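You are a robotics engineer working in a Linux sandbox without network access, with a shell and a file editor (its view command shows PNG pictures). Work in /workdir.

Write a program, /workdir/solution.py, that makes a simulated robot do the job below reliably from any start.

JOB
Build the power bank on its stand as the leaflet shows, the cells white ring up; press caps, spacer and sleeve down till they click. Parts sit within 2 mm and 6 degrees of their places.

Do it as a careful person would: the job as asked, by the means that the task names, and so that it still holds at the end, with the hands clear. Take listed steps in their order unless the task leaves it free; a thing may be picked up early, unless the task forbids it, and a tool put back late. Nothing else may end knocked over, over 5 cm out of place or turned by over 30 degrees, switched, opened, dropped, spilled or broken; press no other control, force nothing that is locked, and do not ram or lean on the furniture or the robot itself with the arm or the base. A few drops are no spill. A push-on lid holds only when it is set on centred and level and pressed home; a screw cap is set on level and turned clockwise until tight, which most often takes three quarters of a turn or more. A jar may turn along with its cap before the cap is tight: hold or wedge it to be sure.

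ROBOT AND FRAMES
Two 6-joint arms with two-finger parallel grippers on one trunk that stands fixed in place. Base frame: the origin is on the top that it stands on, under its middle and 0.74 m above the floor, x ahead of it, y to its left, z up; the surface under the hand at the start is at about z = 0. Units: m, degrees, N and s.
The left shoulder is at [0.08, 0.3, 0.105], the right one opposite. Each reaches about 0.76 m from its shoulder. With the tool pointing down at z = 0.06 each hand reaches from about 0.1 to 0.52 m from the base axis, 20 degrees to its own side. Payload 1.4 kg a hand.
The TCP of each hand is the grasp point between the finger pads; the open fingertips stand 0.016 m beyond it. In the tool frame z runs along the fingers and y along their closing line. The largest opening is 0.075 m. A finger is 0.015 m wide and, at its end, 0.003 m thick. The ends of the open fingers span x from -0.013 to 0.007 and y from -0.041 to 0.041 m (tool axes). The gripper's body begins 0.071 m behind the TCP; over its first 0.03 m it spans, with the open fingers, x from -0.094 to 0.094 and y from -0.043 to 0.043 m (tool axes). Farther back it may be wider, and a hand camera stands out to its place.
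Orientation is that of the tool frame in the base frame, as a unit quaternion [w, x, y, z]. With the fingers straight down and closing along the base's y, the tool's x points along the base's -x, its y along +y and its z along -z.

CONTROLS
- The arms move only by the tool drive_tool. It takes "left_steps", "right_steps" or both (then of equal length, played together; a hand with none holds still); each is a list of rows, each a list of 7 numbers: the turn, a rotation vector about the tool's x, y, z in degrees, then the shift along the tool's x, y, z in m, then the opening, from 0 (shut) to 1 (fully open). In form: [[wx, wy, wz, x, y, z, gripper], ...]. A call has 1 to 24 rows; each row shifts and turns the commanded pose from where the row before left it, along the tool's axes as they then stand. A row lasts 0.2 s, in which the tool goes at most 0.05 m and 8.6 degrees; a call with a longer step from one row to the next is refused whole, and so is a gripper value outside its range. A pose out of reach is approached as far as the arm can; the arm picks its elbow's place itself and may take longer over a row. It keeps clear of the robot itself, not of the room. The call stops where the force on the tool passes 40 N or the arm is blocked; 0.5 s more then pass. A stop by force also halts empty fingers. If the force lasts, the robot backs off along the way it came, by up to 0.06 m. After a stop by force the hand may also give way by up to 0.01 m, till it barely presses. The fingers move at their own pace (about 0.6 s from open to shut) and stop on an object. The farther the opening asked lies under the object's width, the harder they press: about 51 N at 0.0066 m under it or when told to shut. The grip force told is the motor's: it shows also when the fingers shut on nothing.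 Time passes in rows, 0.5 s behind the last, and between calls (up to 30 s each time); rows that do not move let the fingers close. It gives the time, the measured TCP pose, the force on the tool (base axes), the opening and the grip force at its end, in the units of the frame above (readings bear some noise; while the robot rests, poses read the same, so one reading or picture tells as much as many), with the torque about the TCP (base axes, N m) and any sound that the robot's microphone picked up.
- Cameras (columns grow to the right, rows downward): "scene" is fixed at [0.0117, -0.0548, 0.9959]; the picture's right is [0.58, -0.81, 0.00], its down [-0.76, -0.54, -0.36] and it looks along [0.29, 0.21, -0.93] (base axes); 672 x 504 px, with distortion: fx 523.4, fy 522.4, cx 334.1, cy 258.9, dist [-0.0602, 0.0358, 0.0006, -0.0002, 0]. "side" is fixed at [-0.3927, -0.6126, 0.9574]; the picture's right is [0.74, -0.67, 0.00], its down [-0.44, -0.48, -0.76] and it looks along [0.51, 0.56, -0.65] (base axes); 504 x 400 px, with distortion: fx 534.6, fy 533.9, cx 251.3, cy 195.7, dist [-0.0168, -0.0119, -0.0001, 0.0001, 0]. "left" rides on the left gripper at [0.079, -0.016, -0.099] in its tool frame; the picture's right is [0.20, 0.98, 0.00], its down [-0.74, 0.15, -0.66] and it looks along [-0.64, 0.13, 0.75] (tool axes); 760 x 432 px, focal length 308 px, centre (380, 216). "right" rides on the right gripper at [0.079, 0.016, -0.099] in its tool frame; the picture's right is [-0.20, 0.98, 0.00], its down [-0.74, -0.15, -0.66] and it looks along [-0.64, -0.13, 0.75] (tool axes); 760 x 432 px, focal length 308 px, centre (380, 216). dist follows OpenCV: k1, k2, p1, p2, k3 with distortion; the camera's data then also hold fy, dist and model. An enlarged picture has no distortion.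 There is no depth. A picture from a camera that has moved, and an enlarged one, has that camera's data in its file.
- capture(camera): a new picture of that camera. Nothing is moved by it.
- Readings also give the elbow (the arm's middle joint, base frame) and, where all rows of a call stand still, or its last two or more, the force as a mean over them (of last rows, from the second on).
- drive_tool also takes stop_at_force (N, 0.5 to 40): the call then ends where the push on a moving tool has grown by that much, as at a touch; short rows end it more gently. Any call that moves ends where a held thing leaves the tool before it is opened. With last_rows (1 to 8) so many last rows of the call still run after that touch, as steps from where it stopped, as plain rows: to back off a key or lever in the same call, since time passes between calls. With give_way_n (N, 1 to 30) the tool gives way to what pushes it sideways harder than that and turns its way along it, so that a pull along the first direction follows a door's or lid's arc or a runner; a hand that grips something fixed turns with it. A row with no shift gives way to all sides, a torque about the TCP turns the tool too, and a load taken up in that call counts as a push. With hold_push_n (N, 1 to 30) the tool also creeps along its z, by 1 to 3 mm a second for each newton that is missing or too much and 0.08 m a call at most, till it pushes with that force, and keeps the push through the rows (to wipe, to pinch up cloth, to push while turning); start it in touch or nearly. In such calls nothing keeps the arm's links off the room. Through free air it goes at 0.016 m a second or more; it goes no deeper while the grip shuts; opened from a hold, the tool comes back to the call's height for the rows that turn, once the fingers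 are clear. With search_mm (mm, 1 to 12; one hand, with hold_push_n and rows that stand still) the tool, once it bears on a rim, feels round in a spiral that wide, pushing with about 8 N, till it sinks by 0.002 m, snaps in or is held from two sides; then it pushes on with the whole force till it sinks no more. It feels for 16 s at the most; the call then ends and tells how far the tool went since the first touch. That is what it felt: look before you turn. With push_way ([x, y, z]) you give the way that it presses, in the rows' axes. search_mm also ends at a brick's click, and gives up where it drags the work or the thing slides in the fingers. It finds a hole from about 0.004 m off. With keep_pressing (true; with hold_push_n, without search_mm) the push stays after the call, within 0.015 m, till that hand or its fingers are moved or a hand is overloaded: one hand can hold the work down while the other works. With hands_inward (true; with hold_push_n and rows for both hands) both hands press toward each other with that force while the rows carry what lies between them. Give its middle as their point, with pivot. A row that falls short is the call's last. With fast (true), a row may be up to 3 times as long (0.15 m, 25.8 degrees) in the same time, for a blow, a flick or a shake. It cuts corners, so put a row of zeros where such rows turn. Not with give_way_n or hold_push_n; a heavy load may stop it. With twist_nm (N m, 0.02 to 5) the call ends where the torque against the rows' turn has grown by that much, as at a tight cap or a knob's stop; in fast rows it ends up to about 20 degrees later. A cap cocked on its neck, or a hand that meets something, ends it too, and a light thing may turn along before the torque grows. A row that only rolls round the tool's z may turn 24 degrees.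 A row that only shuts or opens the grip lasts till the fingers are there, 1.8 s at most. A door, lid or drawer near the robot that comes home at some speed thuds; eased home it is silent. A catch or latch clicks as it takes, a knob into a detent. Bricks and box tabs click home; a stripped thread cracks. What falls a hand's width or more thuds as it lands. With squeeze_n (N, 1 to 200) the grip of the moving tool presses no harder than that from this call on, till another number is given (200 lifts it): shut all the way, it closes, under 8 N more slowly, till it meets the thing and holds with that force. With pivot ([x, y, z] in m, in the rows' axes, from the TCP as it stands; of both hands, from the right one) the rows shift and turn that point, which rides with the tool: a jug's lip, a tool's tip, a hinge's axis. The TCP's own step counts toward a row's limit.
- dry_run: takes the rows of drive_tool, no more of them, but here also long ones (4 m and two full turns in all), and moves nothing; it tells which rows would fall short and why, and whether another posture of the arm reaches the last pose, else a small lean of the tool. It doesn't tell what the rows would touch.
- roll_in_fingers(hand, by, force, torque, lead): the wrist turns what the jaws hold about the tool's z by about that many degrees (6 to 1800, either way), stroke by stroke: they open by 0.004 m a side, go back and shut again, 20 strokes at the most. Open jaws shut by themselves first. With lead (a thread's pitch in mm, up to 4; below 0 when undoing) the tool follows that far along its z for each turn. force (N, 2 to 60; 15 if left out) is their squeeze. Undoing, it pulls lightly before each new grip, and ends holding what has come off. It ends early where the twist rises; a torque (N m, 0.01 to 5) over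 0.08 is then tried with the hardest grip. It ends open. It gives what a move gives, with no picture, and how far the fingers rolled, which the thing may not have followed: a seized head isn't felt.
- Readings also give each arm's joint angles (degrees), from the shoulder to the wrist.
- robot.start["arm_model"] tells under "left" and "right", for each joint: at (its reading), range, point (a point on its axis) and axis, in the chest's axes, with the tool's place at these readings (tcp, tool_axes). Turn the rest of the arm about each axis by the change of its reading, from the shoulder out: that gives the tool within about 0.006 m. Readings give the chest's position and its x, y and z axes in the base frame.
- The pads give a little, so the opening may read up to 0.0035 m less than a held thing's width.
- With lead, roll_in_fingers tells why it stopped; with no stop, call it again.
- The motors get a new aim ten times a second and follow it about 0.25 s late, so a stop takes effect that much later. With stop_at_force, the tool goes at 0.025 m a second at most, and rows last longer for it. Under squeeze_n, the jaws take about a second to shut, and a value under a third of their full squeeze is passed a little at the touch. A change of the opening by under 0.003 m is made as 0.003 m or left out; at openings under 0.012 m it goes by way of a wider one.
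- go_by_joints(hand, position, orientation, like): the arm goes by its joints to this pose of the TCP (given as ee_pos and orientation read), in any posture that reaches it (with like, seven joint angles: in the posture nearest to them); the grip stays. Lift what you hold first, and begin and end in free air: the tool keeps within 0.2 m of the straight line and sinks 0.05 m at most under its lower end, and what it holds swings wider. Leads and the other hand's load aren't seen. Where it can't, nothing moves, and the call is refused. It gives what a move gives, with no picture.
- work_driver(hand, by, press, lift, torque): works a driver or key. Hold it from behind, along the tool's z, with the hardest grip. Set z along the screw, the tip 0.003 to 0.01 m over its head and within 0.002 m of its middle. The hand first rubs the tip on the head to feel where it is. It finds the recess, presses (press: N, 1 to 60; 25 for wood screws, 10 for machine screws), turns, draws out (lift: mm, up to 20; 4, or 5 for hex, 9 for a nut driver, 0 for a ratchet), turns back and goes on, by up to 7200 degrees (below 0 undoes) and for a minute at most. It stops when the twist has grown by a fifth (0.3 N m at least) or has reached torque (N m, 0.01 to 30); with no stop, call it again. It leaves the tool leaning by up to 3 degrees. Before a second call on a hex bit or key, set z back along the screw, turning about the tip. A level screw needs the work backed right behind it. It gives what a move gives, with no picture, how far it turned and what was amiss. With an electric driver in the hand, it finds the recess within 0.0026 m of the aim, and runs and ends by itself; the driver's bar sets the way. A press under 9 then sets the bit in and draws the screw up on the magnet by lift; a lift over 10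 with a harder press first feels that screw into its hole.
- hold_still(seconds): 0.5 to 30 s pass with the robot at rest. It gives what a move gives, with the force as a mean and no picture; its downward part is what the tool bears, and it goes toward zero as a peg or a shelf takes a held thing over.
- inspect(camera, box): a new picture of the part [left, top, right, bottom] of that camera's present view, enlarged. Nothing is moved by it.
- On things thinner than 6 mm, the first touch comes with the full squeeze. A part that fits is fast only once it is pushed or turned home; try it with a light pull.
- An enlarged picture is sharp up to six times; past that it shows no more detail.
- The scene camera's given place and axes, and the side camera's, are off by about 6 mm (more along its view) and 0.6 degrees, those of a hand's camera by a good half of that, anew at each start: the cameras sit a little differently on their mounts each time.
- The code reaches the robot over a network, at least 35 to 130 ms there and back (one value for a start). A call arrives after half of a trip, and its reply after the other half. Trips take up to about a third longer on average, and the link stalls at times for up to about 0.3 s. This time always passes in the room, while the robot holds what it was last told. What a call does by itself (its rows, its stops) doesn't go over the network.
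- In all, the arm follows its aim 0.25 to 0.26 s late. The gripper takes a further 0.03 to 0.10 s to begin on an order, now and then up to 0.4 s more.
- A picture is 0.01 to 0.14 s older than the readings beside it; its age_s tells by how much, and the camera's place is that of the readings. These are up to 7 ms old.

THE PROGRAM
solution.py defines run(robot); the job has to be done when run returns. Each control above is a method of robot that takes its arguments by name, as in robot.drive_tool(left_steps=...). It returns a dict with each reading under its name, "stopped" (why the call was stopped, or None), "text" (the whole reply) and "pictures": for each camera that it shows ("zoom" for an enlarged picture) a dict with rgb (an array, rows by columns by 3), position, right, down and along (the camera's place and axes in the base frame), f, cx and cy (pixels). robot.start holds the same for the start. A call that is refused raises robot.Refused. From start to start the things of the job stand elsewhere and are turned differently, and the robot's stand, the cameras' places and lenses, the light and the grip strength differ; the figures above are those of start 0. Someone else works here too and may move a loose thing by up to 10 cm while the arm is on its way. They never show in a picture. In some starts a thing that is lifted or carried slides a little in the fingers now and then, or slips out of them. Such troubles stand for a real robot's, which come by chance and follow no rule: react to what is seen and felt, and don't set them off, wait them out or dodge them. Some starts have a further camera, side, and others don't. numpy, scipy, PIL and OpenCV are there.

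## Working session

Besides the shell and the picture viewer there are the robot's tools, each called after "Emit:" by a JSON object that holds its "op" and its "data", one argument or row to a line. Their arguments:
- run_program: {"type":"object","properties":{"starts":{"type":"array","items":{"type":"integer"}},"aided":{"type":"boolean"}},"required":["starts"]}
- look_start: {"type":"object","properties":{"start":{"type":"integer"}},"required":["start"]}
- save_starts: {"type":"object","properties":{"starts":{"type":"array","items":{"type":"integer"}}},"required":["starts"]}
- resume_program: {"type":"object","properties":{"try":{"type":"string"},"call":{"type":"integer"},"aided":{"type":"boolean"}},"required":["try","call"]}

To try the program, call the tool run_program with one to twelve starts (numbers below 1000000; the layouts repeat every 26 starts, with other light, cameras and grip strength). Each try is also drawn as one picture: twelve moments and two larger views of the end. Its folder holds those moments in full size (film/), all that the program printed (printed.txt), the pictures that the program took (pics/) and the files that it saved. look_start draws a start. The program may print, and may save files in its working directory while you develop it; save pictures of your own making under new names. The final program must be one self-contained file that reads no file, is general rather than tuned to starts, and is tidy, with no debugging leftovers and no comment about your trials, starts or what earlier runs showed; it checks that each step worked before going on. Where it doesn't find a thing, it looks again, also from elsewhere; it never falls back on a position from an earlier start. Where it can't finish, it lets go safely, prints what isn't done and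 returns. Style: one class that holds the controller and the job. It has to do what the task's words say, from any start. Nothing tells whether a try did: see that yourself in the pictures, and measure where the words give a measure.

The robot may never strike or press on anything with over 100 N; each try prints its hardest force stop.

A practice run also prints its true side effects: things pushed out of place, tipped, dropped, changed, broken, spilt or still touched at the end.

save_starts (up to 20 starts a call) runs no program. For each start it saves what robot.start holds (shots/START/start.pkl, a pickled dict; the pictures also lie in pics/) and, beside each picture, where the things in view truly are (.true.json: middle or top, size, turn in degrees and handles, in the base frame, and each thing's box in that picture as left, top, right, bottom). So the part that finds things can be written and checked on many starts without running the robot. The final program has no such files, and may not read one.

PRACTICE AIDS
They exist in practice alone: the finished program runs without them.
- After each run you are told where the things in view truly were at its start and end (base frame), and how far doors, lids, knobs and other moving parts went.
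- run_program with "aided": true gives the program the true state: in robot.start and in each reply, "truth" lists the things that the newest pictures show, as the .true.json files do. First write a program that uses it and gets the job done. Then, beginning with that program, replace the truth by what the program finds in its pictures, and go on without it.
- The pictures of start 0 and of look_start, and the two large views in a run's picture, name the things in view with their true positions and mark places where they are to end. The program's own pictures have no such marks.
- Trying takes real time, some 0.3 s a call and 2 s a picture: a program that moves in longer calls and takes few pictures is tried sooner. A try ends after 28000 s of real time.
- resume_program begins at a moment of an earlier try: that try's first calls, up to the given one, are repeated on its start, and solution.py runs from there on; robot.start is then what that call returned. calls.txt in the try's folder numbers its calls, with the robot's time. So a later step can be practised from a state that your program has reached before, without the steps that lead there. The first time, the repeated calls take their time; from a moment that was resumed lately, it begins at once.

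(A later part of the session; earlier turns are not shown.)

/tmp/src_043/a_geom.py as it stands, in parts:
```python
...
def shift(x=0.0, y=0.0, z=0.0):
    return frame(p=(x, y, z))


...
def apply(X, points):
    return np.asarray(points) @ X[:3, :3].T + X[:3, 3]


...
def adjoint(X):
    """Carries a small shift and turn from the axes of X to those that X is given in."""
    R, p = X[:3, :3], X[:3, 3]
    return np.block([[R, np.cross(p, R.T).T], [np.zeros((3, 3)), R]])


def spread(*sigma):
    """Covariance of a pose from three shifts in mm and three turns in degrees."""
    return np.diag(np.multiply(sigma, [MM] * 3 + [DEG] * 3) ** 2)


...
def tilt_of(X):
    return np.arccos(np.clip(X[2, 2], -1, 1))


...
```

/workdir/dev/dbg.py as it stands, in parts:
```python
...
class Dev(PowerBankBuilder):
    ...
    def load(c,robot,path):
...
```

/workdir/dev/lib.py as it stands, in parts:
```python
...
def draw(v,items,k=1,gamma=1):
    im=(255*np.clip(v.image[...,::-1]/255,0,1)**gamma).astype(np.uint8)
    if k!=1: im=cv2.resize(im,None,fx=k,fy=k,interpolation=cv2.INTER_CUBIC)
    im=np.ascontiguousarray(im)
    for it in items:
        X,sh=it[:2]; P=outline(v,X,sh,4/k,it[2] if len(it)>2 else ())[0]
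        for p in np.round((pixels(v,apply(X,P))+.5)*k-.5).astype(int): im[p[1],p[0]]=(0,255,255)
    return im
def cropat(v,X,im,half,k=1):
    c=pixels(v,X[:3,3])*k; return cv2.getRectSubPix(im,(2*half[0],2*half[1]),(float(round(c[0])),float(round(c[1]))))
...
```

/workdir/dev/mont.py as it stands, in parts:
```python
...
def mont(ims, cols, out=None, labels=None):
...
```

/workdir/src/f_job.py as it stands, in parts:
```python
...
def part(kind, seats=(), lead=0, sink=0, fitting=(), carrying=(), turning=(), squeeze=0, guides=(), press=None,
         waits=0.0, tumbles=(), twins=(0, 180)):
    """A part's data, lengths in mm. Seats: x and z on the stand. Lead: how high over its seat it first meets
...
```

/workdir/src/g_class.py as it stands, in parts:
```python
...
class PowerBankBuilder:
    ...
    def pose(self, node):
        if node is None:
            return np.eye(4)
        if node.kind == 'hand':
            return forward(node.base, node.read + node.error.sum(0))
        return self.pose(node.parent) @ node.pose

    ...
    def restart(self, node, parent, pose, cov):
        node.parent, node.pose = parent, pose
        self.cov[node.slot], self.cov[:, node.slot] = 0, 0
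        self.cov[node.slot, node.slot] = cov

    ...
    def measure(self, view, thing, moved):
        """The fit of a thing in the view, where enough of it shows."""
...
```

```bash
cd /workdir && sed -n 1,270p src/i_handle.py
```

```text
    # ------------------------------------------------------------ handling

    def look(self, hand, things, zoom=True):
        view = self.photograph(hand.camera, things if zoom else ())
        return [self.observe(view, thing) for thing in things]

    def feel(self, view, thing, least, *slips):
        """Observes a held thing that may have slid in the fingers, by so many times the usual slip."""
        return self.observe(view, thing, least, [finger_spread(thing.pose, SLIP * k ** 2) for k in slips])

    def regard(self, hand, X, asides):
        """Takes the held thing to the pose X, or so far aside of it, and looks how it sits in the fingers."""
        thing = hand.held
        postures = [self.posture(hand, shift(z=abs(aside) / 4) @ X @ shift(y=aside) @ inv(thing.pose)) for aside in asides]
        for q in sorted(postures, key=lambda q: excess(0.012 - self.clearance(hand, q), 0.004) + np.abs(q - hand.read).sum()):
            self.travel(hand, q)
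            if self.feel(self.photograph(hand.camera, [thing]), thing, 0.68, 0.4, 1.5):
                return
            if self.feel(self.photograph(hand.camera), thing, 0.75, 2.5):
                return
        raise Trouble(f'the {thing.kind} sits badly in the fingers')

    def watch(self, hand):
        """Looks at the held thing close to its place, where the dark foot cap is lost in its own shadow."""
        thing, guides = hand.held, self.guides(hand.held)
        view = self.photograph(hand.camera, [thing] + guides[:1])
        if thing.kind != 'foot cap':
            self.feel(view, thing, 0.7, 0.05, 1)
        return [self.observe(view, guide) for guide in guides]

    def lose(self, hand):
        thing, hand.held = hand.held, None
        self.miss(thing)

    def unsure(self, thing, across, up, tilt, spin):
        """Widens the estimate of a thing at rest: mm and degrees in the base's axes."""
        X = self.pose(thing)
        self.loosen(thing, level_spread(X, across, across, up, tilt, tilt, 0.01 if thing.kind == 'cell' and X[2, 2] > 0.7 else spin))

    def rise(self, hand, height):
        X = self.pose(hand)
        self.glide(hand, frame(p=height * (EZ if hand.held else upward(X))) @ X, 0.04)

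    def hover(self, hand, thing, grip, height):
        """Takes the hand to a height over its grip, and makes sure that the thing is still there."""
        self.attempt = (hand.name, X := self.pose(thing) @ grip)
        self.park(self.mate(hand))
        self.travel(hand, self.posture(hand, frame(p=upward(X) * (height + min(2 * self.doubt(hand, thing), 0.03))) @ X))
        if self.doubt(hand, hand.camera) > 0.003:
            self.study_fingers(hand)
        self.unsure(thing, 3, 0.3, 0.2, 3)
        view = self.photograph(hand.camera)
        if not self.observe(view, thing, 0.6, (STILL, level_spread(self.pose(thing), 8, 8, 5, 0.5, 0.5, 3))):
            self.attempt = None
            self.miss(thing)
            raise Trouble(f'the {thing.kind} is not where it was')

    def centre(self, hand, thing, above, within):
        """Brings the open fingers to a pose over the thing, evenly on both sides of it."""
        self.move(hand, [self.posture(hand, above())], 0.3)
        self.look(hand, [thing])
        for _ in range(3):
            if abs(offset(above(), self.pose(hand))[1]) < within:
                break
            self.approach(hand, self.posture(hand, above()))

    def close_on(self, hand, thing, width, leeway=0.0):
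        """Shuts the fingers, and tells whether they have met the thing where it is that wide."""
        self.grip(hand, 0, squeeze_n=thing.part.squeeze)
        self.note('width', thing, self.width(hand))
        hand.bite = self.width(hand)
        return -4 * MM < hand.bite - width < 2 * MM + leeway

    def pick(self, leg):
        hand, thing, entry = leg.hand, leg.thing, leg.grip @ leg.skew
        self.relabel(thing, leg.turn)

        def over(height):
            X = self.pose(thing) @ entry
            return frame(p=height * upward(X)) @ X

        askew = np.abs(rotvec(leg.skew[:3, :3]))
        width = leg.width + askew @ [0.01, 0, 0.02]
        depth = depth_of(self.pose(thing), thing.shape, entry) + askew[0] * width / 2
        q = np.array([self.posture(hand, over(height)) for height in (0, 0.015, 0.03)])
        near = [thing] + self.built() * (thing.parent is self.stand)
        hand.opening = max(width + np.array([0.03, 0.024, 0.019, 0.014]),
                           key=lambda w: min(self.clearance(hand, q, near, w).min(), 0.005) + (0.05 - askew[0]) * w)
        self.hover(hand, thing, entry, min(depth, 0.04) + 0.03)
        self.centre(hand, thing, lambda: over(depth + 0.012), 0.2 * (hand.opening - width))
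        grounded = max(1.5 * MM - tip_height(over(0), hand.opening), 0)
        self.lower(hand, over(grounded), (0.7 if thing.part.thin else 2.5) * MM)
        if grounded > 0.5 * MM:
            self.glide(hand, shift(z=-0.003) @ over(0), 0.012, scatter=None)
        if not self.close_on(hand, thing, leg.width, width - leg.width):
            self.grip(hand, max(self.width(hand), width) + 0.012)
            self.rise(hand, depth + 0.02)
            raise Trouble(f'the {thing.kind} was not gripped well')
        halfway = offset(leg.grip, entry) / 2
        X = inv(nudge(leg.grip, halfway + offset(entry, self.relative(thing, hand)[0]) * [1, 0, 1, 0, 1, 0]))
        thing.home = None if thing.parent is self.stand or askew.any() else self.pose(thing)
        self.take(hand, thing, X, spread(1, 0.3, 1, 1, 1.5, 0.5) + np.diag(np.r_[0.005 * askew[[0, 0, 0]], askew / 2] ** 2))
        self.rise(hand, 0.025)

    def take(self, hand, thing, X, cov):
        self.restart(thing, hand, X, finger_spread(X, cov))
        hand.held = thing

    def hand_over(self, giver):
        """Turns the held thing over by passing it to the other hand, and gives that hand."""
        thing, taker = giver.held, self.mate(giver)
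        X, grip, width = self.meeting(giver)
        self.attempt = (giver.name, X)
        self.travel(giver, self.posture(giver, X))
        self.feel(self.photograph(giver.camera, [thing]), thing, 0.68, 0.4, 1.5)
        taker.opening = width + 0.024

        def before(distance):
            return self.pose(thing) @ grip @ shift(z=-distance)

        self.travel(taker, self.posture(taker, before(0.07)))
        for hand in self.hands:
            self.loosen(hand, np.diag(np.r_[OFFSETS / 4, np.zeros(6)] ** 2))
        self.look(taker, [thing], zoom=False)
        self.centre(taker, thing, lambda: before(0.025), 0.002)
        self.glide(taker, before(0), 0.015)
        self.look(taker, [thing])
        for _ in range(4):
            miss = offset(before(0), self.pose(taker))
            self.note('met', miss)
            if np.all(np.abs(miss[:3]) < np.array([3, 3, 1.2]) * MM):
                break
            self.approach(taker, self.posture(taker, before(0)))
        X = inv(nudge(grip, offset(before(0), self.pose(taker)) * [1, 0, 1, 0, 1, 0]))
        if not self.close_on(taker, thing, width):
            self.grip(taker, width + 0.024)
            self.glide(taker, before(0.07))
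            self.park(taker)
            raise Trouble(f'the {thing.kind} was not taken over')
        giver.held, thing.home = None, None
        self.take(taker, thing, X, spread(1.5, 0.5, 1.5, 2, 2, 2))
        self.grip(giver, self.width(giver) + 0.016)
        self.glide(giver, self.pose(giver) @ shift(z=-0.07), 0.04)
        self.park(giver)
        return taker

    def set_aside(self, hand):
        """Stands the held thing on the table, from where it can be fetched with a better grip."""
        self.feel(self.photograph(hand.camera), hand.held, 0.68, 0.4, 1.5)
        spot, cost = self.resting_spot(hand)
        if cost > PASSING and hand.held.kind != 'sleeve':
            hand = self.hand_over(hand)
            spot, _ = self.resting_spot(hand)
        self.park(self.mate(hand))
        self.put_down(hand, spot)

    def release(self, hand, parent, gap=0.007):
        """Opens the fingers and draws them up till they are clear of the thing."""
        thing, hand.held = hand.held, None
        depth = depth_of(self.pose(thing), thing.shape, inv(thing.pose))
        self.attach(thing, parent)
        self.grip(hand, self.width(hand) + gap)
        self.rise(hand, depth + 0.02)
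        return thing

    def put_down(self, hand, spot):
        thing = hand.held
        self.attempt = (hand.name, spot @ inv(thing.pose))
        self.travel(hand, self.posture(hand, shift(z=0.025) @ spot @ inv(thing.pose)))
        self.feel(self.photograph(hand.camera, [thing]), thing, 0.68, 0.4, 1.5)
        self.glide(hand, shift(z=0.008) @ spot @ inv(thing.pose))
        self.glide(hand, shift(z=-0.005) @ spot @ inv(thing.pose), 0.012, scatter=None)
        X = self.pose(thing)
        self.release(hand, None, 0.012)
        self.settle(hand, thing, shift(*(X - spot)[:2, 3]) @ spot)

    def settle(self, hand, thing, X):
        """Looks where a thing that was let go at the pose X has come to rest."""
        self.restart(thing, None, X, STILL)
        self.unsure(thing, 5, 0.4, 0.3, 3)
        if not self.look(hand, [thing], zoom=False)[0]:
            self.miss(thing)
            raise Trouble(f'the {thing.kind} is not where it was set down')

    def relabel(self, thing, T):
        """Gives the thing other axes in which it has the same shape."""
        self.redefine(thing, thing.parent, thing.pose @ T, adjoint(inv(T)) @ np.eye(len(self.cov))[thing.slot])

    # ------------------------------------------------------------ the lying sleeve

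    def hook(self, hand, sleeve, end, dip, pinch):
        """Tips up that end of the lying sleeve with one finger, and pinches its wall."""
        hand.opening = BITE * np.tan(DIPS[dip]) + 0.012
        self.hover(hand, sleeve, end @ BEFORE[dip, pinch], 0.03)
        self.centre(hand, sleeve, lambda: self.pose(sleeve) @ end @ BEFORE[dip, pinch], 0.002)
        X = self.pose(sleeve) @ end
        self.glide(hand, X @ HOOKED[dip, pinch], 0.015)
        self.note('hooked', offset(X @ HOOKED[dip, pinch], self.pose(hand)))
        self.follow(hand, [self.posture(hand, X @ hooking(DIPS[dip], share) @ PINCHES[pinch]) for share in eased(16)], None)
        self.grip(hand, 0, squeeze_n=sleeve.part.squeeze)
        self.note('width', sleeve, self.width(hand))
        self.restart(sleeve, hand, inv(end @ RIM @ PINCHES[pinch]), spread(2, 0.5, 3, 2, 3, 1))
        hand.held, hand.bite, sleeve.home = sleeve, 0.0, None
        self.rise(hand, 0.02)
        if not self.feel(self.photograph(hand.camera), sleeve, 0.6, 0, 1):
            self.grip(hand, hand.opening + 0.03)
            self.lose(hand)
            raise Trouble('the sleeve was not caught')

    def lay_down(self, hand, spot, end, dip, pinch):
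        """Sets the far edge of the pinched sleeve on the table and lowers it about that edge."""
        sleeve, X = hand.held, spot @ end
        self.travel(hand, self.posture(hand, shift(z=0.02) @ X @ TIPPED[dip, pinch]))
        self.glide(hand, shift(z=-0.002) @ X @ TIPPED[dip, pinch], 0.02, scatter=None)
        hand.held = None
        self.restart(sleeve, None, spot, STILL)
        self.grip(hand, BITE * np.tan(DIPS[dip]) + 0.012)
        self.follow(hand, [self.posture(hand, X @ hooking(DIPS[dip], share) @ PINCHES[pinch]) for share in 1 - eased(16)], None)
        self.glide(hand, X @ BEFORE[dip, pinch])
        self.rise(hand, 0.03)
        self.settle(hand, sleeve, spot)

    def stand_up(self, sleeve):
        """Sets the lying sleeve upright. Where its top end is hard to get at, it is first laid down the other way round."""
        for hand in self.hands:
            self.park(hand)
        self.read_label(self.photograph(self.scene, [sleeve]), sleeve)
        costs = np.array([self.hook_costs(sleeve, self.pose(sleeve) @ end) + extra for end, extra in zip(ENDS, (0, 12))])
        other_end, h, dip, pinch = np.unravel_index(costs.argmin(), costs.shape)
        self.note('HOOK', other_end, h, dip, pinch, costs.min() / 1000, costs[1 - other_end].min() / 1000)
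        hand = self.hands[h]
        self.hook(hand, sleeve, ENDS[other_end], dip, pinch)
        if other_end:
            spot, dip = self.turning_spot(hand, pinch)
            self.lay_down(hand, spot, ENDS[1], dip, pinch)
        else:
            self.set_aside(hand)

    # ------------------------------------------------------------ fitting

    def guides(self, thing):
        """The built parts that show the thing's place: of the cells, the two that are nearest to it."""
        cells = sorted(self.built('cell'), key=lambda t: np.linalg.norm(self.relative(t, thing)[0][:2, 3]))
        return [t for kind in thing.part.guides for t in (cells[:2] if kind == 'cell' else self.built(kind)) if t is not thing]

    def place_of(self, thing, seat, height=0.0):
        """The thing's pose at a height over its seat, going by where the part that takes it really sits."""
        base = self.built(thing.part.guides[0])[0]
        origin, stand = self.pose(base) @ inv(base.seat), self.pose(self.stand)
        axes = stand @ turn(EZ, yaw_of(inv(stand) @ origin)) @ seat
        return frame(axes[:3, :3], apply(origin, seat[:3, 3] + EZ * thing.part.lead)) @ shift(z=height - thing.part.lead)

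    def misfit(self, thing, seat):
        """How far the thing is off its seat: sideways at its worse end, in height, and in tilt."""
        miss = offset(self.place_of(thing, seat), self.pose(thing))
        self.note('misfit', thing, miss)
        return sideways(miss, thing.shape), miss[2], np.linalg.norm(miss[3:5])

    def crossing(self, hand, entry, q):
        """The posture, and the held thing's miss, when the shoulder alone lowers it from q to its entry."""
        q = q.copy()
        for _ in range(3):
            X = forward(hand.base, np.array([q, q + [0, 1e-4, 0, 0, 0, 0]]) + hand.error.sum(0))
            z = (inv(entry) @ X @ hand.held.pose)[:, 2, 3]
            q[1] -= z[0] * 1e-4 / (z[1] - z[0])
        return q, offset(entry, forward(hand.base, q + hand.error.sum(0)) @ hand.held.pose)

    def align(self, hand, seat):
        """Sets all joints but the shoulder for the entry, so that the last descent needs that joint alone.
        Each round turns just the joints whose own scatter is less than the miss that they mend."""
```

```bash
cd /workdir && sed -n 271,491p src/i_handle.py
```

```text
        thing = hand.held
        weights = np.array([1, 1, 0, 0.03, 0.03, lever(thing.shape)]) / MM
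        goal = self.posture(hand, self.place_of(thing, seat, thing.part.lead) @ inv(thing.pose))
        goal[1] -= 0.008 / self.reach(hand)
        for attempt in range(12):
            self.approach(hand, goal)
            self.watch(hand)
            entry = self.place_of(thing, seat, thing.part.lead)
            posture, miss = self.crossing(hand, entry, hand.read)
            self.note('align', thing, miss, sideways(miss, thing.shape))
            if sideways(miss, thing.shape) < (0.7 + 0.05 * attempt) * MM and np.linalg.norm(miss[3:5]) < 1.3 * DEG:
                break
            rates = np.array([self.crossing(hand, entry, hand.read + 1e-3 * e)[1] - miss for e in np.eye(6)]).T / 1e-3
            goal = hand.read + best_turns(rates * weights[:, None], miss * weights)
            gap = (self.crossing(hand, entry, goal)[0][1] - goal[1]) * self.reach(hand)
            if not 0.0055 < gap < 0.013:
                goal[1] += (gap - 0.008) / self.reach(hand)
        return posture[1]

    def push(self, hand):
        return self.reading[hand.name + '_contact_force'][2]

    def sink(self, hand, seat, shoulder):
        """Lowers the held thing by the shoulder, past the given angle, till it is in or bears on something."""
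        part, shoulder_only = hand.held.part, np.eye(6)[1]
        self.follow(hand, hand.read + np.outer(eased(8), shoulder_only * (shoulder - hand.read[1] + part.sink / self.reach(hand))), None)
        for _ in range(8):
            inside = self.misfit(hand.held, seat)[1] < part.lead - part.sink + 0.5 * MM
            if inside or self.push(hand) > (8 if part.sink > 2 * MM else 3):
                break
            self.send(hand, [hand.aim + shoulder_only * 0.003 / self.reach(hand)])

    def insert(self, hand, seat):
        """Brings the held thing down onto its seat; lifts it again where it lands on a rim."""
        thing, part = hand.held, hand.held.part
        self.attempt = (hand.name, self.place_of(thing, seat) @ inv(thing.pose))
        for _ in range(3):
            self.regard(hand, self.place_of(thing, seat, part.lead + 0.02), (0.065, -0.065))
            view = self.photograph(hand.camera)
            if not any([self.observe(view, guide, 0.6, (STILL, SHOVE) if guide is self.stand else (STILL,)) for guide in self.guides(thing)]):
                raise Trouble('the stand is not in sight')
            self.sink(hand, seat, self.align(hand, seat))
            self.watch(hand)
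            aside, height, _ = self.misfit(thing, seat)
            if aside < 1.6 * MM if part.sink <= 2 * MM else aside < 3.5 * MM and height < part.lead - part.sink / 2:
                if part.lead > 0.01:
                    self.glide(hand, self.place_of(thing, seat, -0.004) @ inv(thing.pose), 0.015, scatter=None)
                return
            self.rise(hand, max(part.lead - height, 0) + 0.015)
        raise Trouble(f'the {thing.kind} does not go in')

    def press(self, hand):
        """Sends the command on down past what the tool bears on, till it clicks or pushes hard enough."""
        X, clicks = forward(hand.base, hand.aim), self.clicks
        step = np.clip(0.07 * self.reach(hand) ** 2, 0.004, 0.012)
        self.unsure(self.stand, 1, 0, 0, 0.5)
        try:
            for depth in np.arange(1, 15) * step:
                self.send(hand, [inverse(hand.base, shift(z=-depth) @ X)] * 2)
                self.note('press', depth, self.push(hand) / 1000, self.pose(hand)[2, 3])
                if self.clicks > clicks or self.push(hand) > 32:
                    break
            self.send(hand, [inverse(hand.base, shift(z=-d) @ X) for d in np.linspace(depth, 0, 4)[1:]])
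        except Trouble:
            if 'force' not in str(self.reading['stopped']):
                raise

    def tap(self, hand, thing, grip, along):
        """Presses a cap home with the fingertips, so far along it from its middle."""
        height, gap = np.multiply(thing.part.press, MM)
        corners = apply(grip, [(6 * MM, 0, TIP), (-5 * MM, 0, TIP)])
        touch = shift(*EZ * height + EX * along - (corners[corners[:, 2].argmin()] if abs(grip[0, 2]) > 0.1 else corners.mean(0))) @ grip
        self.grip(hand, gap, squeeze_n=20)
        self.glide(hand, shift(z=0.012) @ self.pose(thing) @ touch)
        self.look(hand, self.guides(thing)[:1] + [thing] * (thing.kind != 'foot cap'))
        self.lower(hand, shift(z=0.002) @ self.pose(thing) @ touch, 0.01)
        self.glide(hand, shift(z=-0.004) @ self.pose(thing) @ touch, 0.012, scatter=None)
        self.press(hand)
        self.rise(hand, 0.03)
        self.grip(hand, 0.045)

    def check(self, hand, thing, seat):
        """Looks whether the thing, let go, is on its seat. The foot cap doesn't show in the stand's dark pocket."""
        self.restart(thing, self.stand, inv(self.pose(self.stand)) @ self.place_of(thing, seat, 1 * MM), STILL)
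        self.unsure(thing, 1.5, 2.5, 2, 1.5)
        if thing.kind == 'foot cap':
            return self.look(hand, [self.stand])[0]
        view = self.photograph(hand.camera, self.guides(thing) + [thing])
        for guide in self.guides(thing):
            self.observe(view, guide)
        if not self.observe(view, thing, 0.6, (STILL, spread(5, 5, 5, 6, 5, 0.01 if thing.kind == 'cell' else 5))):
            self.miss(thing)
            raise Trouble(f'the {thing.kind} is not where it was let go')
        aside, height, tilt = self.misfit(thing, seat)
        return aside < 2.5 * MM and height < 3 * MM and tilt < 4 * DEG

    def fit(self, hand, seat):
        """Fits the held thing. A part that snaps in is home when it has clicked, any other when it is seen to be."""
        thing, part, clicks, grip = hand.held, hand.held.part, self.clicks, inv(hand.held.pose)
        self.insert(hand, seat)
        if part.press == 'held' and self.clicks == clicks:
            self.press(hand)
        self.release(hand, self.stand)
        home = self.clicks > clicks or self.check(hand, thing, seat)
        if part.press:
            for along in (0, 0.3, -0.3) * (home and part.press != 'held'):
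                if self.clicks == clicks:
                    self.tap(hand, thing, grip, along * (thing.shape.high[0] - 0.006))
            home = self.clicks > clicks
        self.note('fitted', thing, home, self.clicks - clicks)
        if not home:
            raise Trouble(f'the {thing.kind} is not home')
        thing.seat = seat
        if part.press:
            self.restart(thing, self.stand, seat, spread(0.3, 0.3, 0.3, 0.3, 0.2, 0.3))
        else:
            self.expect(self.stand, thing, seat, 0.6, 0.6, 0.6, 1, 0.5, 0.7)

    # ------------------------------------------------------------ the job

    def loose(self, part):
        """The loose parts of a kind; where none is known, it is looked for from ever other places."""
        for bearings in LOOKOUTS:
            if things := [t for t in self.found(part.kind) if t.seat is None]:
                return things
            self.look_around(bearings)
        raise Trouble(f'no {part.kind} is in sight')

    def fetch(self, part):
        """Gets a loose part of this kind into a hand that can fit it; gives the hand and the seat."""
        things = self.loose(part)
        for _ in range(6):
            if part.kind == 'sleeve' and self.pose(things[0])[2, 2] < 0.7:
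                self.stand_up(things[0])
                continue
            leg = min((self.plan(t) for t in things), key=lambda leg: leg.cost)
            self.note('plan', leg)
            things = [leg.thing]
            self.pick(leg)
            if leg.seat is not None:
                return leg.hand, leg.seat
            self.set_aside(leg.hand)
        raise Trouble(f'the {part.kind} cannot be brought to the stand')

    def look_around(self, bearings):
        """Swings the folded arms to the bearings, and looks what has gone from its place and where it is."""
        for hand, bearing in zip(self.hands, bearings):
            self.park(hand, bearing)
        views = [self.kept(self.photograph(hand.camera)) for hand in self.hands] + [self.overview()]
        for thing in self.found():
            if thing.parent is None and self.gone(views[-1], thing):
                self.miss(thing)
        self.search(views)
        for thing in self.things:
            if thing.last is not None or thing.pose is None and thing.part.seats:
                self.track_down(thing, views)

    def let_go(self):
        """Draws the hands back from whatever they are close to, and sets down what they hold."""
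        for hand in self.hands:
            if hand.held and self.width(hand) < 0.4 * hand.bite:
                self.lose(hand)
            if self.clearance(hand, hand.read) < 0:
                self.rise(hand, 0.03)
            if hand.held and hand.held.home is None:
                self.set_aside(hand)
            elif hand.held:
                self.put_down(hand, hand.held.home)

    def recover(self):
        """After a trouble: notes the grip that failed, and frees the hands."""
        self.failures += [self.attempt] * bool(self.attempt)
        self.attempt = None
        self.let_go()
        if any(t.last is not None for t in self.things):
            self.look_around(LOOKOUTS[0])

    def install(self, part):
        for attempt in range(8):
            try:
                if attempt:
                    self.recover()
                return self.fit(*self.fetch(part))
            except (Trouble, self.robot.Refused) as trouble:
                print(f'{part.kind}: {trouble}')
                self.note('TROUBLE', str(trouble))
        raise Trouble(f'the {part.kind} could not be fitted')

    def build(self):
        for part in PARTS.values():
            while len(self.built(part.kind)) < len(part.seats):
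                self.install(part)
                self.note('done', part)

    def withdraw(self):
        """Sets down whatever is still held, and folds the arms."""
        for _ in range(3):
            try:
                self.let_go()
                for hand in self.hands:
                    self.park(hand)
                return
            except (Trouble, self.robot.Refused) as trouble:
                print(f'withdrawing: {trouble}')

    def note(self, *what):
        pass

    def run(self):
        try:
            self.survey()
            self.build()
        except (Trouble, self.robot.Refused) as trouble:
            print(f'Giving up: {trouble}.')
        self.withdraw()
        missing = [part.kind for part in PARTS.values() if len(self.built(part.kind)) < len(part.seats)]
        print('Not fitted: ' + ', '.join(missing) + '.' if missing else 'The power bank is built.')


def run(robot):
    PowerBankBuilder(robot).run()
```

```bash
cd /workdir && cat dev/dbg.py dev/sol_full.py dev/sol_drop.py dev/lg.sh dev/ed.py dev/lib.py; ls dev
```

```text
from lib import *
import lib,os
U=np.array([MM]*3+[DEG]*3)
class Counter:
    def __init__(s,robot,n=0): s._r=robot; s.n=n; s.start=robot.start; s.Refused=robot.Refused; s.last=robot.start; s.truth={}
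    def __getattr__(s,k):
        f=getattr(s._r,k)
        def g(**kw):
            s.n+=1; r=f(**kw)
            if r.get('truth'): s.seen=r['truth']
            if 'text' in r and k not in('inspect','capture'):
                t=[l for l in r['text'].split('\n') if not l.startswith(('left_','right_','chest','clock','truth','stops so far')) and 'allow a turn' not in l]
                if any(t): LOG('   TEXT',' | '.join(t)[:300])
            return r
        return g
_log=[None]
def LOG(*a):
    if _log[0] is None: _log[0]=open('log.txt','w')
    print(*a,file=_log[0],flush=True)
def f2(a,n=2): return '['+' '.join(f'{x:.{n}f}' for x in np.ravel(a))+']'
def pack(v): return Record(**{**{k:x for k,x in v.__dict__.items() if k not in('tints','coarse')},'image':cv2.imencode('.jpg',np.clip(v.image*.8,0,255).astype(np.uint8),[1,97,cv2.IMWRITE_JPEG_SAMPLING_FACTOR,cv2.IMWRITE_JPEG_SAMPLING_FACTOR_444])[1]})
class Dev(PowerBankBuilder):
    keep=True
    def __init__(s,robot):
        super().__init__(Counter(robot)); s.obs=[]
    def note(s,what,*a):
        n=s.robot.n
        if what in('observe','fingers','adopt'):
            view,thing,Z,fit,good=a
            LOG(n,what,thing.kind,getattr(view.camera,'name','kept'),'f%d'%view.f,'OK' if good else 'NO',*(['None'] if fit is None else ['m%.2f s%.2f'%(fit.match,fit.share),f2(offset(Z,fit.pose)/U,1)]))
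            if s.keep and view.image.shape[0]<1000:
                if not hasattr(view,'id'):
                    view.id=len(glob.glob('view*.jpg')); cv2.imwrite('view%03d.jpg'%view.id,np.clip(view.image[...,::-1]*.8,0,255).astype(np.uint8),[1,96])
                with open('obs.pkl','ab') as f: pickle.dump(dict(n=n,id=view.id,f=view.f,centre=view.centre,kind=thing.kind,Z=Z,fit=fit,good=good,held=any(thing.parent is h for h in s.hands),built=getattr(thing,'seat',None) is not None,
                    blockers=[(Y,next((k for k in MODELS if MODELS[k] is m),None) or m.bodies[0][0][0,1]*2-.00036,g) for Y,m,g in (s.blockers(view,thing,Z) if what!='fingers' else [])]),f)
        elif what=='closeup':
            if s.keep:
                s.views=[pack(v) for v in a[1]+a[2]+a[3]]; s.extra=(s.things.index(a[0]) if False else [t is a[0] for t in s.things].index(True),a[4],s.true(a[0])); s.snap('close%d'%n); s.views=None
        elif what=='route': LOG(n,'route',a[0].name,'%.1f'%(a[1]*1e3),f2(np.array(a[2])[:,:3]/DEG,0))
        elif what=='plan':
            l=a[0]; g=s.pose(l.thing)@l.turn@l.grip@l.skew; LOG(n,'PLAN',l.thing.kind,f2(s.pose(l.thing)[:3,3]*1e3,0),'tilt %.0f'%(tilt_of(s.pose(l.thing))/DEG),l.hand.name,'w%.0f'%(l.width*1e3),'skew',f2(rotvec(l.skew[:3,:3])[::2]/DEG,0),'tip',f2(apply(l.grip,EZ*TIP)*1e3,0),'lean %.0f roll %.0f cost %.1f'%(np.arcsin(-g[2,0])/DEG,np.arcsin(g[2,1])/DEG,l.cost),'seat %.0f/%d'%(l.seat[0,3]*1e3,l.seat[0,0]) if l.seat is not None else 'aside')
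        elif what=='misfit': LOG(n,what,a[0].kind,f2(a[1]/U,1),'F',f2([s.push(h) for h in s.hands if h.held],1))
        elif what=='done': s.tell(a[0].kind); s.snap('%s%d'%(a[0].kind.replace(' ',''),len(s.built(a[0].kind))))
        else: LOG(n,what,*[x.kind if hasattr(x,'kind') else f2(x/U) if np.shape(x)==(6,) else f2(x*1e3,0) if np.shape(x)==(3,) else '%.2f'%(x*1e3) if isinstance(x,float) else x for x in a])
    def follow(s,hand,goals,scatter=2.,**o):
        r0=hand.read
        try: super().follow(hand,goals,scatter,**o)
        finally: LOG(s.robot.n,'   mv',hand.name[0],len(goals),'t%.0f'%s.reading['clock'],'d',f2((goals[-1]-r0)/DEG,1),'miss',f2((hand.read-goals[-1])/DEG),'F',f2(s.reading[hand.name+'_contact_force'],1))
    def send(s,hand,aims,**o):
        r0,a0=hand.read,hand.aim
        try: super().send(hand,aims,**o)
        finally:
            if s.keep:
                with open('moves.pkl','ab') as f: pickle.dump(dict(n=s.robot.n,hand=hand.name,r0=r0,a0=a0,aims=np.array(aims),r1=hand.read,held=hand.held and hand.held.kind,F=s.reading[hand.name+'_contact_force'],T=s.reading[hand.name+'_torque'],who=[sys._getframe(k).f_code.co_name for k in (1,2,3,4)],stop=s.reading['stopped'],sag=hand.sag,fr=hand.friction,t=s.reading['clock']),f)
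    def search(s,views):
        if not isinstance(s.robot,Record):
            s.views=[pack(v) for v in views]
            s.snap('search%d'%s.robot.n); s.views=None
        return super().search(views)
    def true(s,t):
        T=[u for u in getattr(s.robot,'seen',None) or [] if KIND.get(u['name'])==t.kind]
        if not T or t.pose is None: return None
        c=apply(s.pose(t),t.shape.middle); u=min(T,key=lambda u:np.linalg.norm(c-u['centre']))
        LOG('   TRUTH',t.kind,f2(np.array(u['centre'])*1e3,0),'z',u['foot_top_z'],'yaw',u['yaw'],'tilt',u.get('tilt'),'| est',f2(c*1e3,0),'yaw %.0f tilt %.0f'%(yaw_of(s.pose(t))/DEG,tilt_of(s.pose(t))/DEG)); return u
    def identify(s,t,*a):
        r=super().identify(t,*a); LOG(s.robot.n,'IDENT',r); s.true(t); return r
    def tell(s,*kinds):
        T=getattr(s.robot,'seen',None)
        if not T: return
        st=[t for t in T if 'stand' in t['name']]
        if st: s.tstand=st[0]
        S=inv(flat(*s.tstand['centre'][:2],0,s.tstand['yaw']*DEG))
        for t in T:
            c=apply(S,t['centre'])
            if KIND.get(t['name']) in kinds and np.linalg.norm(c[:2])<.07: LOG('   TRUE',KIND[t['name']],f2(c*1e3,1),t['foot_top_z'],'yaw',(t['yaw']-s.tstand['yaw']+90)%180-90,'tilt',t.get('tilt'))
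    def snap(s,tag):
        r=s.robot; s.robot=None; s.n=r.n; fl=s.field; s.field=None; rd=s.reading; s.reading={k:v for k,v in rd.items() if k!='pictures'}
        pickle.dump(s.__dict__,open(f'state_{tag}.pkl','wb')); s.robot=r; s.field=fl; s.reading=rd; LOG('SNAP',tag,r.n)
    @classmethod
    def load(c,robot,path):
        s=c.__new__(c); s.__dict__=pickle.load(open(path,'rb')); s.robot=Counter(robot,s.n) if robot else Record(n=0)
        for t in s.things:
            t.shape=MODELS[t.kind]; t.part=PARTS[t.kind]
            if not hasattr(t,'seat'): t.seat=np.eye(4) if t.kind=='stand' else None if not t.built else min((x@F for x in t.part.seats for F in FLIPS),key=lambda X:np.abs(X-t.pose).sum())
        if not any(t.kind=='holder' for t in s.things): s.things.insert(7,s.new_node('holder',None,None,np.eye(6),shape=MODELS['holder'],part=PARTS['holder'],seat=None,last=None))
        s.__dict__.setdefault('clicks',0); s.__dict__.setdefault('failures',[]); s.__dict__.setdefault('attempt',None); s.__dict__.setdefault('cards',np.zeros(COLUMNS.shape[:2],bool))
        for t in s.things: t.__dict__.setdefault('last',None); t.__dict__.setdefault('tried',[])
        for h in s.hands:
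            h.__dict__.setdefault('anchored',True)
            if not hasattr(h,'lag_cov'): h.lag_cov=np.tile(np.diag([0.3 * DEG, 0.15 * DEG]) ** 2, (6, 1, 1))
        for v in getattr(s,'views',None) or []: v.image=cv2.imdecode(v.image,1).astype(np.float32)/.8
        if not robot: s.keep=False
        elif 'left_joint angles' in robot.start:
            old=s.reading; s.reading=robot.start
            d=max(np.abs(s.joints(h.name)-h.read).max()/DEG+100*abs(s.width(h)-old[h.name+'_width'])*5 for h in s.hands); LOG('LOAD diff %.2f'%d)
            assert d<2,'replay diverged %.1f'%d
            s.take_reading(robot.start)
        else: s.reading=dict(s.reading)
        return s

class Dropper(Dev):
    """opens the fingers somewhere on a carry"""
    chance=0.; rng=np.random.default_rng()
    def send(s,hand,aims,**o):
        who=[sys._getframe(k).f_code.co_name for k in (1,2,3,4) ]
        if hand.held and s.chance and ('rise' in who or 'travel' in who) and s.rng.random()<(s.chance*.25 if 'rise' in who else s.chance):
            k=s.rng.integers(min(3,len(aims)-1),len(aims)); rows=[]; keep=hand.opening; s.chance=0
            X=forward(hand.base,np.array([hand.aim]+list(aims[:k+2])))
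            for j,(A,B) in enumerate(zip(X,X[1:])):
                d=offset(A,B); rows.append([*(d[3:]/DEG).tolist(),*d[:3].tolist(),(keep if j<k-1 else s.width(hand)+.005)/.075])
            for f in range(0,len(rows),24): s.take_reading(s.robot.drive_tool(**{hand.name+'_steps':rows[f:f+24]}))
            hand.aim=aims[:k+2][-1]; hand.opening=s.width(hand); LOG(s.robot.n,'INJECT',who[2:],k,len(aims),s.reading['text'].count('thud'))
            s.lose(hand); raise Trouble('injected drop')
        return super().send(hand,aims,**o)
import sys; sys.path.insert(0,'/workdir/dev')
from dbg import *
def run(robot):
    b=Dev(robot); b.survey(); b.snap('survey')
    try: b.build()
    except Trouble as e: print(e)
import sys; sys.path.insert(0,'/workdir/dev')
from dbg import *
def run(robot):
    b=Dropper(robot); b.survey(); b.snap('survey')
    for kind in ['dust cap','cell','plate','board','dust cap','bridge','top cap','foot cap','cell','spacer']:
        part=PARTS[kind]
        try:
            things=[t for t in b.found(kind) if not hasattr(t,'done')]
            leg=min((b.plan(t) for t in things),key=lambda l:l.cost); b.note('plan',leg); t=leg.thing; t.done=1
            b.relabel(t,leg.turn); b.pick(leg.hand,t,leg.grip,leg.skew)
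            b.chance=1
            X=b.pose(b.stand)@leg.seat@shift(y=.065,z=.035+part.lead) if leg.spot is None else shift(z=.06)@leg.spot
            b.travel(leg.hand,b.posture(leg.hand,X@inv(t.pose)))
        except (Trouble,robot.Refused) as e: LOG('TROUBLE',e)
        b.chance=0
        try:
            b.recover()
            if t.pose is not None and kind in('plate','board','cell'):
                leg=b.plan(t); b.note('plan',leg)
                if leg.cost<40:
                    b.relabel(t,leg.turn); b.pick(leg.hand,t,leg.grip,leg.skew); b.put_down(leg.hand,b.resting_spot(leg.hand)); b.true(t)
        except (Trouble,robot.Refused) as e:
            LOG('TROUBLE2',e)
            try: b.let_go()
            except (Trouble,robot.Refused) as e: LOG('TROUBLE3',e)
        for t in b.things:
            if t.last is not None: t.last=None; t.pose=shift(z=-1) if t.pose is None else t.pose; t.done=1
#!/bin/bash
# lg.sh run [from] [to] : condensed log
awk -v a=${2:-0} -v b=${3:-99999} '{if($1+0>0)n=$1} n>=a&&n<=b' runs/$1/log.txt | grep -vE " (kept|scene) f|TEXT stops so far: [0-9]*, the hardest at [0-9]* N$" | grep -vE "${X:-   mv|allow a|route|observe|lowered|adopt|fingers}" | cut -c1-${W:-130}
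def sub(f,a,b):
    import glob
    f=glob.glob('/workdir/src/'+f+'*.py')[0]
    s=open(f).read(); assert s.count(a)==1,(f,a[:60],s.count(a)); open(f,'w').write(s.replace(a,b))
def between(f,a,z,b):
    """replace from the start of a up to (not including) z"""
    import glob
    f=glob.glob('/workdir/src/'+f+'*.py')[0]
    s=open(f).read(); assert s.count(a)==1,(f,a[:60],s.count(a)); i=s.index(a); j=s.index(z,i+1) if z else len(s); open(f,'w').write(s[:i]+b+s[j:])
import glob,pickle,time,sys
import linecache
_src=''.join(open(_f).read() for _f in sorted(glob.glob('/workdir/src/*.py'))); linecache.cache['ALL']=(len(_src),None,_src.splitlines(True),'ALL'); exec(compile(_src,'ALL','exec'))
np.set_printoptions(precision=3,suppress=True,linewidth=200)
from mont import mont
from tr import truth
KIND={'steel assembly stand':'stand','black foot cap':'foot cap','copper contact plate':'plate','white cell spacer':'spacer','purple round cell':'cell','red cell bridge':'bridge','green charger board':'board','blue metal sleeve':'sleeve','grey top cap':'top cap','orange dust cap':'dust cap'}
def rpose(r,h):
    w,x,y,z=r[h+'_orientation']; return frame(Rotation.from_quat([x,y,z,w]).as_matrix(),r[h+'_ee_pos'])
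def mkview(c,gain=None):
    g=table_gain(c['rgb']) if gain is None else gain
    if g is None: g=np.ones(3,np.float32)
    return Record(image=c['rgb'].astype(np.float32)*g.astype(np.float32),f=c['f'],centre=np.array([c['cx'],c['cy']])-.5,pose=camera_pose(c),gain=g)
def draw(v,items,k=1,gamma=1):
    im=(255*np.clip(v.image[...,::-1]/255,0,1)**gamma).astype(np.uint8)
    if k!=1: im=cv2.resize(im,None,fx=k,fy=k,interpolation=cv2.INTER_CUBIC)
    im=np.ascontiguousarray(im)
    for it in items:
        X,sh=it[:2]; P=outline(v,X,sh,4/k,it[2] if len(it)>2 else ())[0]
        for p in np.round((pixels(v,apply(X,P))+.5)*k-.5).astype(int): im[p[1],p[0]]=(0,255,255)
    return im
def cropat(v,X,im,half,k=1):
    c=pixels(v,X[:3,3])*k; return cv2.getRectSubPix(im,(2*half[0],2*half[1]),(float(round(c[0])),float(round(c[1]))))
def tpose(t):
    k=KIND[t['name']]; x,y,z=t['centre']
    if k=='sleeve' and t['foot_top_z'][1]-t['foot_top_z'][0]<.05:
        return flat(x,y,.0147,t['yaw']*DEG)@turn(EX,np.pi/2)@shift(z=-.043)
    return flat(x,y,t['foot_top_z'][0],t['yaw']*DEG)
__pycache__
ana.py
cam.py
dbg.py
ed.py
edges.py
ex5.py
exp_foot.py
fallback_041.py
ff.py
ff2.py
final_v0.py
fit0.py
fitdry.py
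fitdry2.py
fitdry3.py
fitdry4.py
fitdry5.py
fitdry6.py
fitdry7.py
kin.py
lg.sh
lib.py
make.py
mflip.py
mk.py
mock.py
mont.py
mv.py
plot.py
ref2.py
refine.py
resurvey.py
rig.py
rig2.py
shapes0.py
show.py
sol_drop.py
sol_dry.py
sol_full.py
steps.py
survey.py
tr.py
why.py
```

```bash
cd /workdir && cat dev/ff.py dev/ff2.py; ls runs/*/state_close*.pkl | wc -l; ls runs/*/state_close*.pkl | sed 's/.state_close.*//' | uniq -c; cat dev/show.py | head -30
```

```text
from mock import *
for path in sys.argv[1:]:
    b=Dev.load(None,path); V=b.views; b.search(V); out=[]; V=V[-3:]; seen=set(); t0=time.time()
    for t in b.found():
        if t.kind in seen or t.kind=='holder': continue
        seen.add(t.kind); c=apply(b.pose(t),t.shape.middle); t.last=c+[.04,.03,.05]
        d=[np.linalg.norm((apply(X,t.shape.middle)-c)[:2]) for X in b.leads(t,V)]
        out.append('%s:%s'%(t.kind[:3],','.join('%.0f'%(x*1e3) for x in d)))
    print(path.split('/')[1],*out,'%.0fs'%(time.time()-t0),flush=True)
from mock import *
ims=[]
for a in sys.argv[1:]:
    run,kind=a.split(':'); b=Dev.load(None,'runs/%s/state_search36.pkl'%run); V=b.views; b.search(V); V=V[-3:]; t=b.found(kind)[0]; X=b.pose(t); n=0
    for c,eye,vo in b.sights(V,t):
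        if inside(c,pixels(c,(inv(eye)@X)[:3,3]),10) and n<2:
            n+=1; im=draw(c,[(inv(eye)@X,t.shape)],1,.8); m=((vo+1)*127).astype(np.uint8)
            ims+=[cropat(c,inv(eye)@X@shift(*t.shape.middle),x,(90,70)) for x in (im,m)]
    while len(ims)%4: ims.append(ims[-1]*0)
mont(ims,8,'/workdir/v/a.png')
36
      9 runs/040_start2
      9 runs/040_start3
      7 runs/040_start6
     11 runs/040_start8
from ana import *
def loadobs(run):
    O=[]
    with open(sorted(glob.glob(f'/workdir/runs/{run}*/obs.pkl'),key=len)[0] if '/' not in run else run+'/obs.pkl','rb') as f:
        while True:
            try: O.append(pickle.load(f))
            except EOFError: break
    d=os.path.dirname(f.name)
    for o in O: o['dir']=d
    return O
def oview(o): return Record(image=cv2.imread(o['dir']+'/view%03d.jpg'%o['id'])[...,::-1].astype(np.float32)/.8,f=o['f'],centre=o['centre'])
def oblock(o): return [(Y,MODELS[k] if isinstance(k,str) else jaws(k) if i==0 else MODELS['foot cap'],g) for i,(Y,k,g) in enumerate(o['blockers'])]
def show(run,ns,cols=2,k=1,gamma=.7,lines=True,out='/workdir/v/a.png',crop=None):
    O=loadobs(run); ims=[]
    for n in ns:
        L=[o for o in O if o['n']==n and o['kind'] in MODELS]; v=oview(L[0]); L=[o for o in L if o['id']==L[0]['id']]
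        im=draw(v,[],k,gamma)
        for o in L if lines else []:
            X=o['fit'].pose if o['fit'] else o['Z']; P=outline(v,X,MODELS[o['kind']],5/k,oblock(o))[0]
            for p in np.round((pixels(v,apply(X,P))+.5)*k-.5).astype(int): im[p[1],p[0]]=(0,255,255) if o['good'] else (0,0,255)
        if crop: im=im[int(crop[1]*k):int(crop[3]*k),int(crop[0]*k):int(crop[2]*k)]
        ims.append(im)
    mont(ims,cols,out,ns)
if __name__=='__main__':
    a=sys.argv; show(a[1],[int(x) for x in a[2].split(',')],**eval('dict(%s)'%(a[3] if len(a)>3 else '')))
```

```bash
cd /workdir && cp -r src /tmp/src_044 && cat > dev/idt.py <<'E'
from mock import *
paths=sys.argv[1:] or sorted(glob.glob('runs/*/state_close*.pkl'))
for path in paths:
    b=Dev.load(None,path); k,poses,u=b.extra; t=b.things[k]; close=b.views[2:4]
    b.note=lambda *a:None
    out=[]
    for X in (X @ twin for X in poses for twin in t.part.twins):
        A = adjoint(shift(*t.shape.middle))
        b.restart(t, None, X, A @ spread(3, 3, 3, 6, 6, 0.01 if t.kind == 'cell' else 5) @ A.T)
        fits=[f for v in close if (f:=b.measure(v,t,STILL))]
        m=sum(f.match*f.share for f in fits)/max(sum(f.share for f in fits),.8)
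        out.append((m,sum(f.count*(2*f.match-1) for f in fits),tilt_of(X)/DEG,sum(f.count*(3*f.match-2) for f in fits)))
    out=np.array(out)
    s=lambda j:'%.2f/%.0f/%.0f'%tuple(out[out[:,j].argmax(),:3])
    up=out[out[:,2]<60]; dn=out[out[:,2]>120]
    bs=lambda o:'%.2f/%4.0f'%(o[:,0].max(),o[:,1].max()) if len(o) else '    -    '
    print(path.split('/')[1][-6:],path.split('close')[1][:-4],t.kind.ljust(9),'true',u and (u.get('tilt'),u['foot_top_z']),'d%.0f'%(1e3*np.linalg.norm(apply(poses[0],t.shape.middle)[:2]-u['centre'][:2])) if u else '','up',bs(up),'dn',bs(dn),'|',s(0),s(1),s(3),flush=True)
E
export OMP_NUM_THREADS=1; python3 dev/idt.py
```

```text
start2 123 plate     true (30, [0.005, 0.018]) d25 up 1.00/1038 dn 1.00/ 602 | 1.00/602/149 1.00/1038/28 1.00/1038/28
start2 156 board     true (0, [0.013, 0.023]) d25 up 0.84/ 412 dn 0.95/ 350 | 0.95/350/178 0.84/412/15 0.95/350/178
start2 196 dust cap  true (0, [0.0, 0.009]) d23 up 0.76/  91 dn 0.53/  16 | 0.76/91/45 0.76/91/45 0.76/91/45
start2 228 bridge    true (0, [0.018, 0.033]) d20 up 0.99/ 791 dn 0.99/ 468 | 0.99/791/8 0.99/791/8 0.99/791/8
start2 259 top cap   true (0, [0.0, 0.007]) d11 up 0.89/ 579 dn 0.99/ 373 | 0.99/373/173 0.89/579/7 0.89/579/7
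start2 291 foot cap  true (0, [0.005, 0.015]) d28 up 0.64/ 103 dn 0.60/  81 | 0.64/103/4 0.64/103/4 0.64/103/4
start2 324 cell      true (90, [0.0, 0.018]) d20 up 0.09/-328 dn 0.28/-127 | 0.96/411/90 0.96/411/90 0.96/411/90
start2 364 spacer    true (14, [0.0, 0.047]) d16 up 0.69/ 445 dn 0.73/ 240 | 0.73/240/155 0.69/445/25 0.73/240/155
start2 73 cell      true (90, [0.015, 0.038]) d20 up     -     dn     -     | 0.98/443/86 0.98/443/86 0.98/443/86
start3 102 cell      true (90, [-0.002, 0.021]) d8 up     -     dn     -     | 0.88/306/87 0.86/313/93 0.88/306/87
start3 149 plate     true (13, [0.0, 0.026]) d4 up 0.97/ 780 dn 0.96/ 429 | 0.97/780/13 0.97/780/13 0.97/780/13
start3 195 board     true (6, [0.0, 0.012]) d2 up 0.83/ 541 dn 0.85/ 392 | 0.85/392/177 0.83/541/3 0.83/541/3
start3 231 sleeve    true (94, [0.01, 0.046]) d4 up     -     dn     -     | 0.91/702/94 0.91/702/94 0.91/702/94
start3 240 dust cap  true (0, [0.0, 0.009]) d10 up 0.95/ 183 dn 0.69/ 111 | 0.95/183/20 0.95/183/20 0.95/183/20
start3 329 foot cap  true (0, [0.0, 0.01]) d3 up 0.80/ 245 dn 0.82/ 267 | 0.82/267/176 0.82/267/176 0.82/267/176
start3 337 cell      true (90, [-0.003, 0.022]) d8 up     -     dn     -     | 0.88/331/91 0.88/331/91 0.88/331/91
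start3 383 spacer    true (0, [0.0, 0.022]) d7 up 0.60/ 483 dn 0.75/ 358 | 0.75/358/160 0.60/483/20 0.75/358/160
start3 69 dust cap  true (0, [0.0, 0.009]) d5 up 0.84/ 142 dn 0.53/  16 | 0.84/142/22 0.84/142/22 0.84/142/22
start6 149 plate     true (0, [0.0, 0.003]) d6 up 0.91/ 981 dn 1.00/ 694 | 1.00/694/179 0.91/981/1 0.91/981/1
start6 208 dust cap  true (180, [0.0, 0.009]) d5 up 1.00/ 165 dn 0.77/ 127 | 1.00/165/9 1.00/165/9 1.00/165/9
start6 240 bridge    true (0, [0.0, 0.015]) d54 up 0.51/ 244 dn 0.61/ 226 | 0.61/226/128 0.51/244/6 0.61/226/128
start6 274 top cap   true (35, [-0.002, 0.021]) d8 up 0.97/ 594 dn 0.89/ 309 | 0.97/594/4 0.97/594/4 0.97/594/4
start6 285 bridge    true (0, [0.0, 0.015]) d8 up 1.00/ 723 dn 0.96/ 388 | 1.00/723/13 1.00/723/13 1.00/723/13
start6 66 dust cap  true (180, [0.0, 0.009]) d5 up 0.78/ 111 dn 0.56/  30 | 0.78/111/43 0.78/111/43 0.78/111/43
start6 97 cell      true (90, [-0.003, 0.021]) d6 up     -     dn     -     | 0.93/385/91 0.93/385/91 0.93/385/91
start8 130 plate     true (0, [0.0, 0.003]) d18 up 0.99/ 724 dn 1.00/ 420 | 1.00/420/172 0.99/724/2 0.99/724/2
start8 159 board     true (126, [-0.005, 0.016]) d19 up 0.62/ 181 dn 0.84/ 396 | 0.84/396/137 0.84/396/137 0.84/396/137
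start8 189 dust cap  true (58, [-0.003, 0.012]) d18 up 0.75/  90 dn 0.55/  29 | 0.75/90/26 0.75/90/26 0.75/90/26
start8 221 bridge    true (0, [0.005, 0.02]) d17 up 0.99/ 918 dn 0.90/ 450 | 0.99/918/24 0.99/918/24 0.99/918/24
start8 267 foot cap  true (24, [0.004, 0.026]) d17 up 0.76/ 274 dn 0.78/ 301 | 0.78/301/174 0.78/301/174 0.78/301/174
start8 296 spacer    true (0, [0.0, 0.022]) d17 up 0.32/-205 dn 0.78/ 359 | 0.78/359/168 0.78/359/168 0.78/359/168
start8 306 dust cap  true (58, [-0.003, 0.012]) d18 up 0.75/ 105 dn 0.55/  25 | 0.75/105/52 0.75/105/52 0.75/105/52
start8 315 cell      true (90, [-0.003, 0.021]) d18 up     -     dn     -     | 0.94/346/89 0.94/346/89 0.94/346/89
start8 324 cell      true (90, [-0.003, 0.021]) d394 up 0.09/-333 dn 0.15/-248 | 0.15/-248/164 0.15/-248/164 0.15/-248/164
start8 66 dust cap  true (58, [-0.003, 0.012]) d13 up 0.49/  -2 dn 0.40/ -48 | 0.49/-2/19 0.49/-2/19 0.00/-31/101
start8 95 cell      true (0, [0.0, 0.065]) d391 up 0.08/-301 dn 0.03/-122 | 0.08/-322/58 0.03/-122/122 0.03/-122/122
```

```bash
cd /workdir && cat > dev/cv.py <<'E'
from mock import *
ims=[]
for a in sys.argv[1:]:
    r,n=a.split(':'); b=Dev.load(None,'runs/%s/state_close%s.pkl'%(r,n)); k,poses,u=b.extra; t=b.things[k]
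    for v in b.views[2:4]:
        X=inv(b.pose(v.camera))@poses[0]@shift(*t.shape.middle); h=int(v.f/X[2,3]*(t.shape.high[0]+.012))
        ims.append(cv2.resize(cropat(v,X,draw(v,[],1,.6),(h,h)),(300,300)))
mont(ims,4,'/workdir/v/a.png')
E
export OMP_NUM_THREADS=1; python3 dev/cv.py 040_start6:208 040_start6:66 040_start3:240 040_start8:189 040_start3:329 040_start8:267 040_start8:296 040_start2:364
```

```text
(no output)
```

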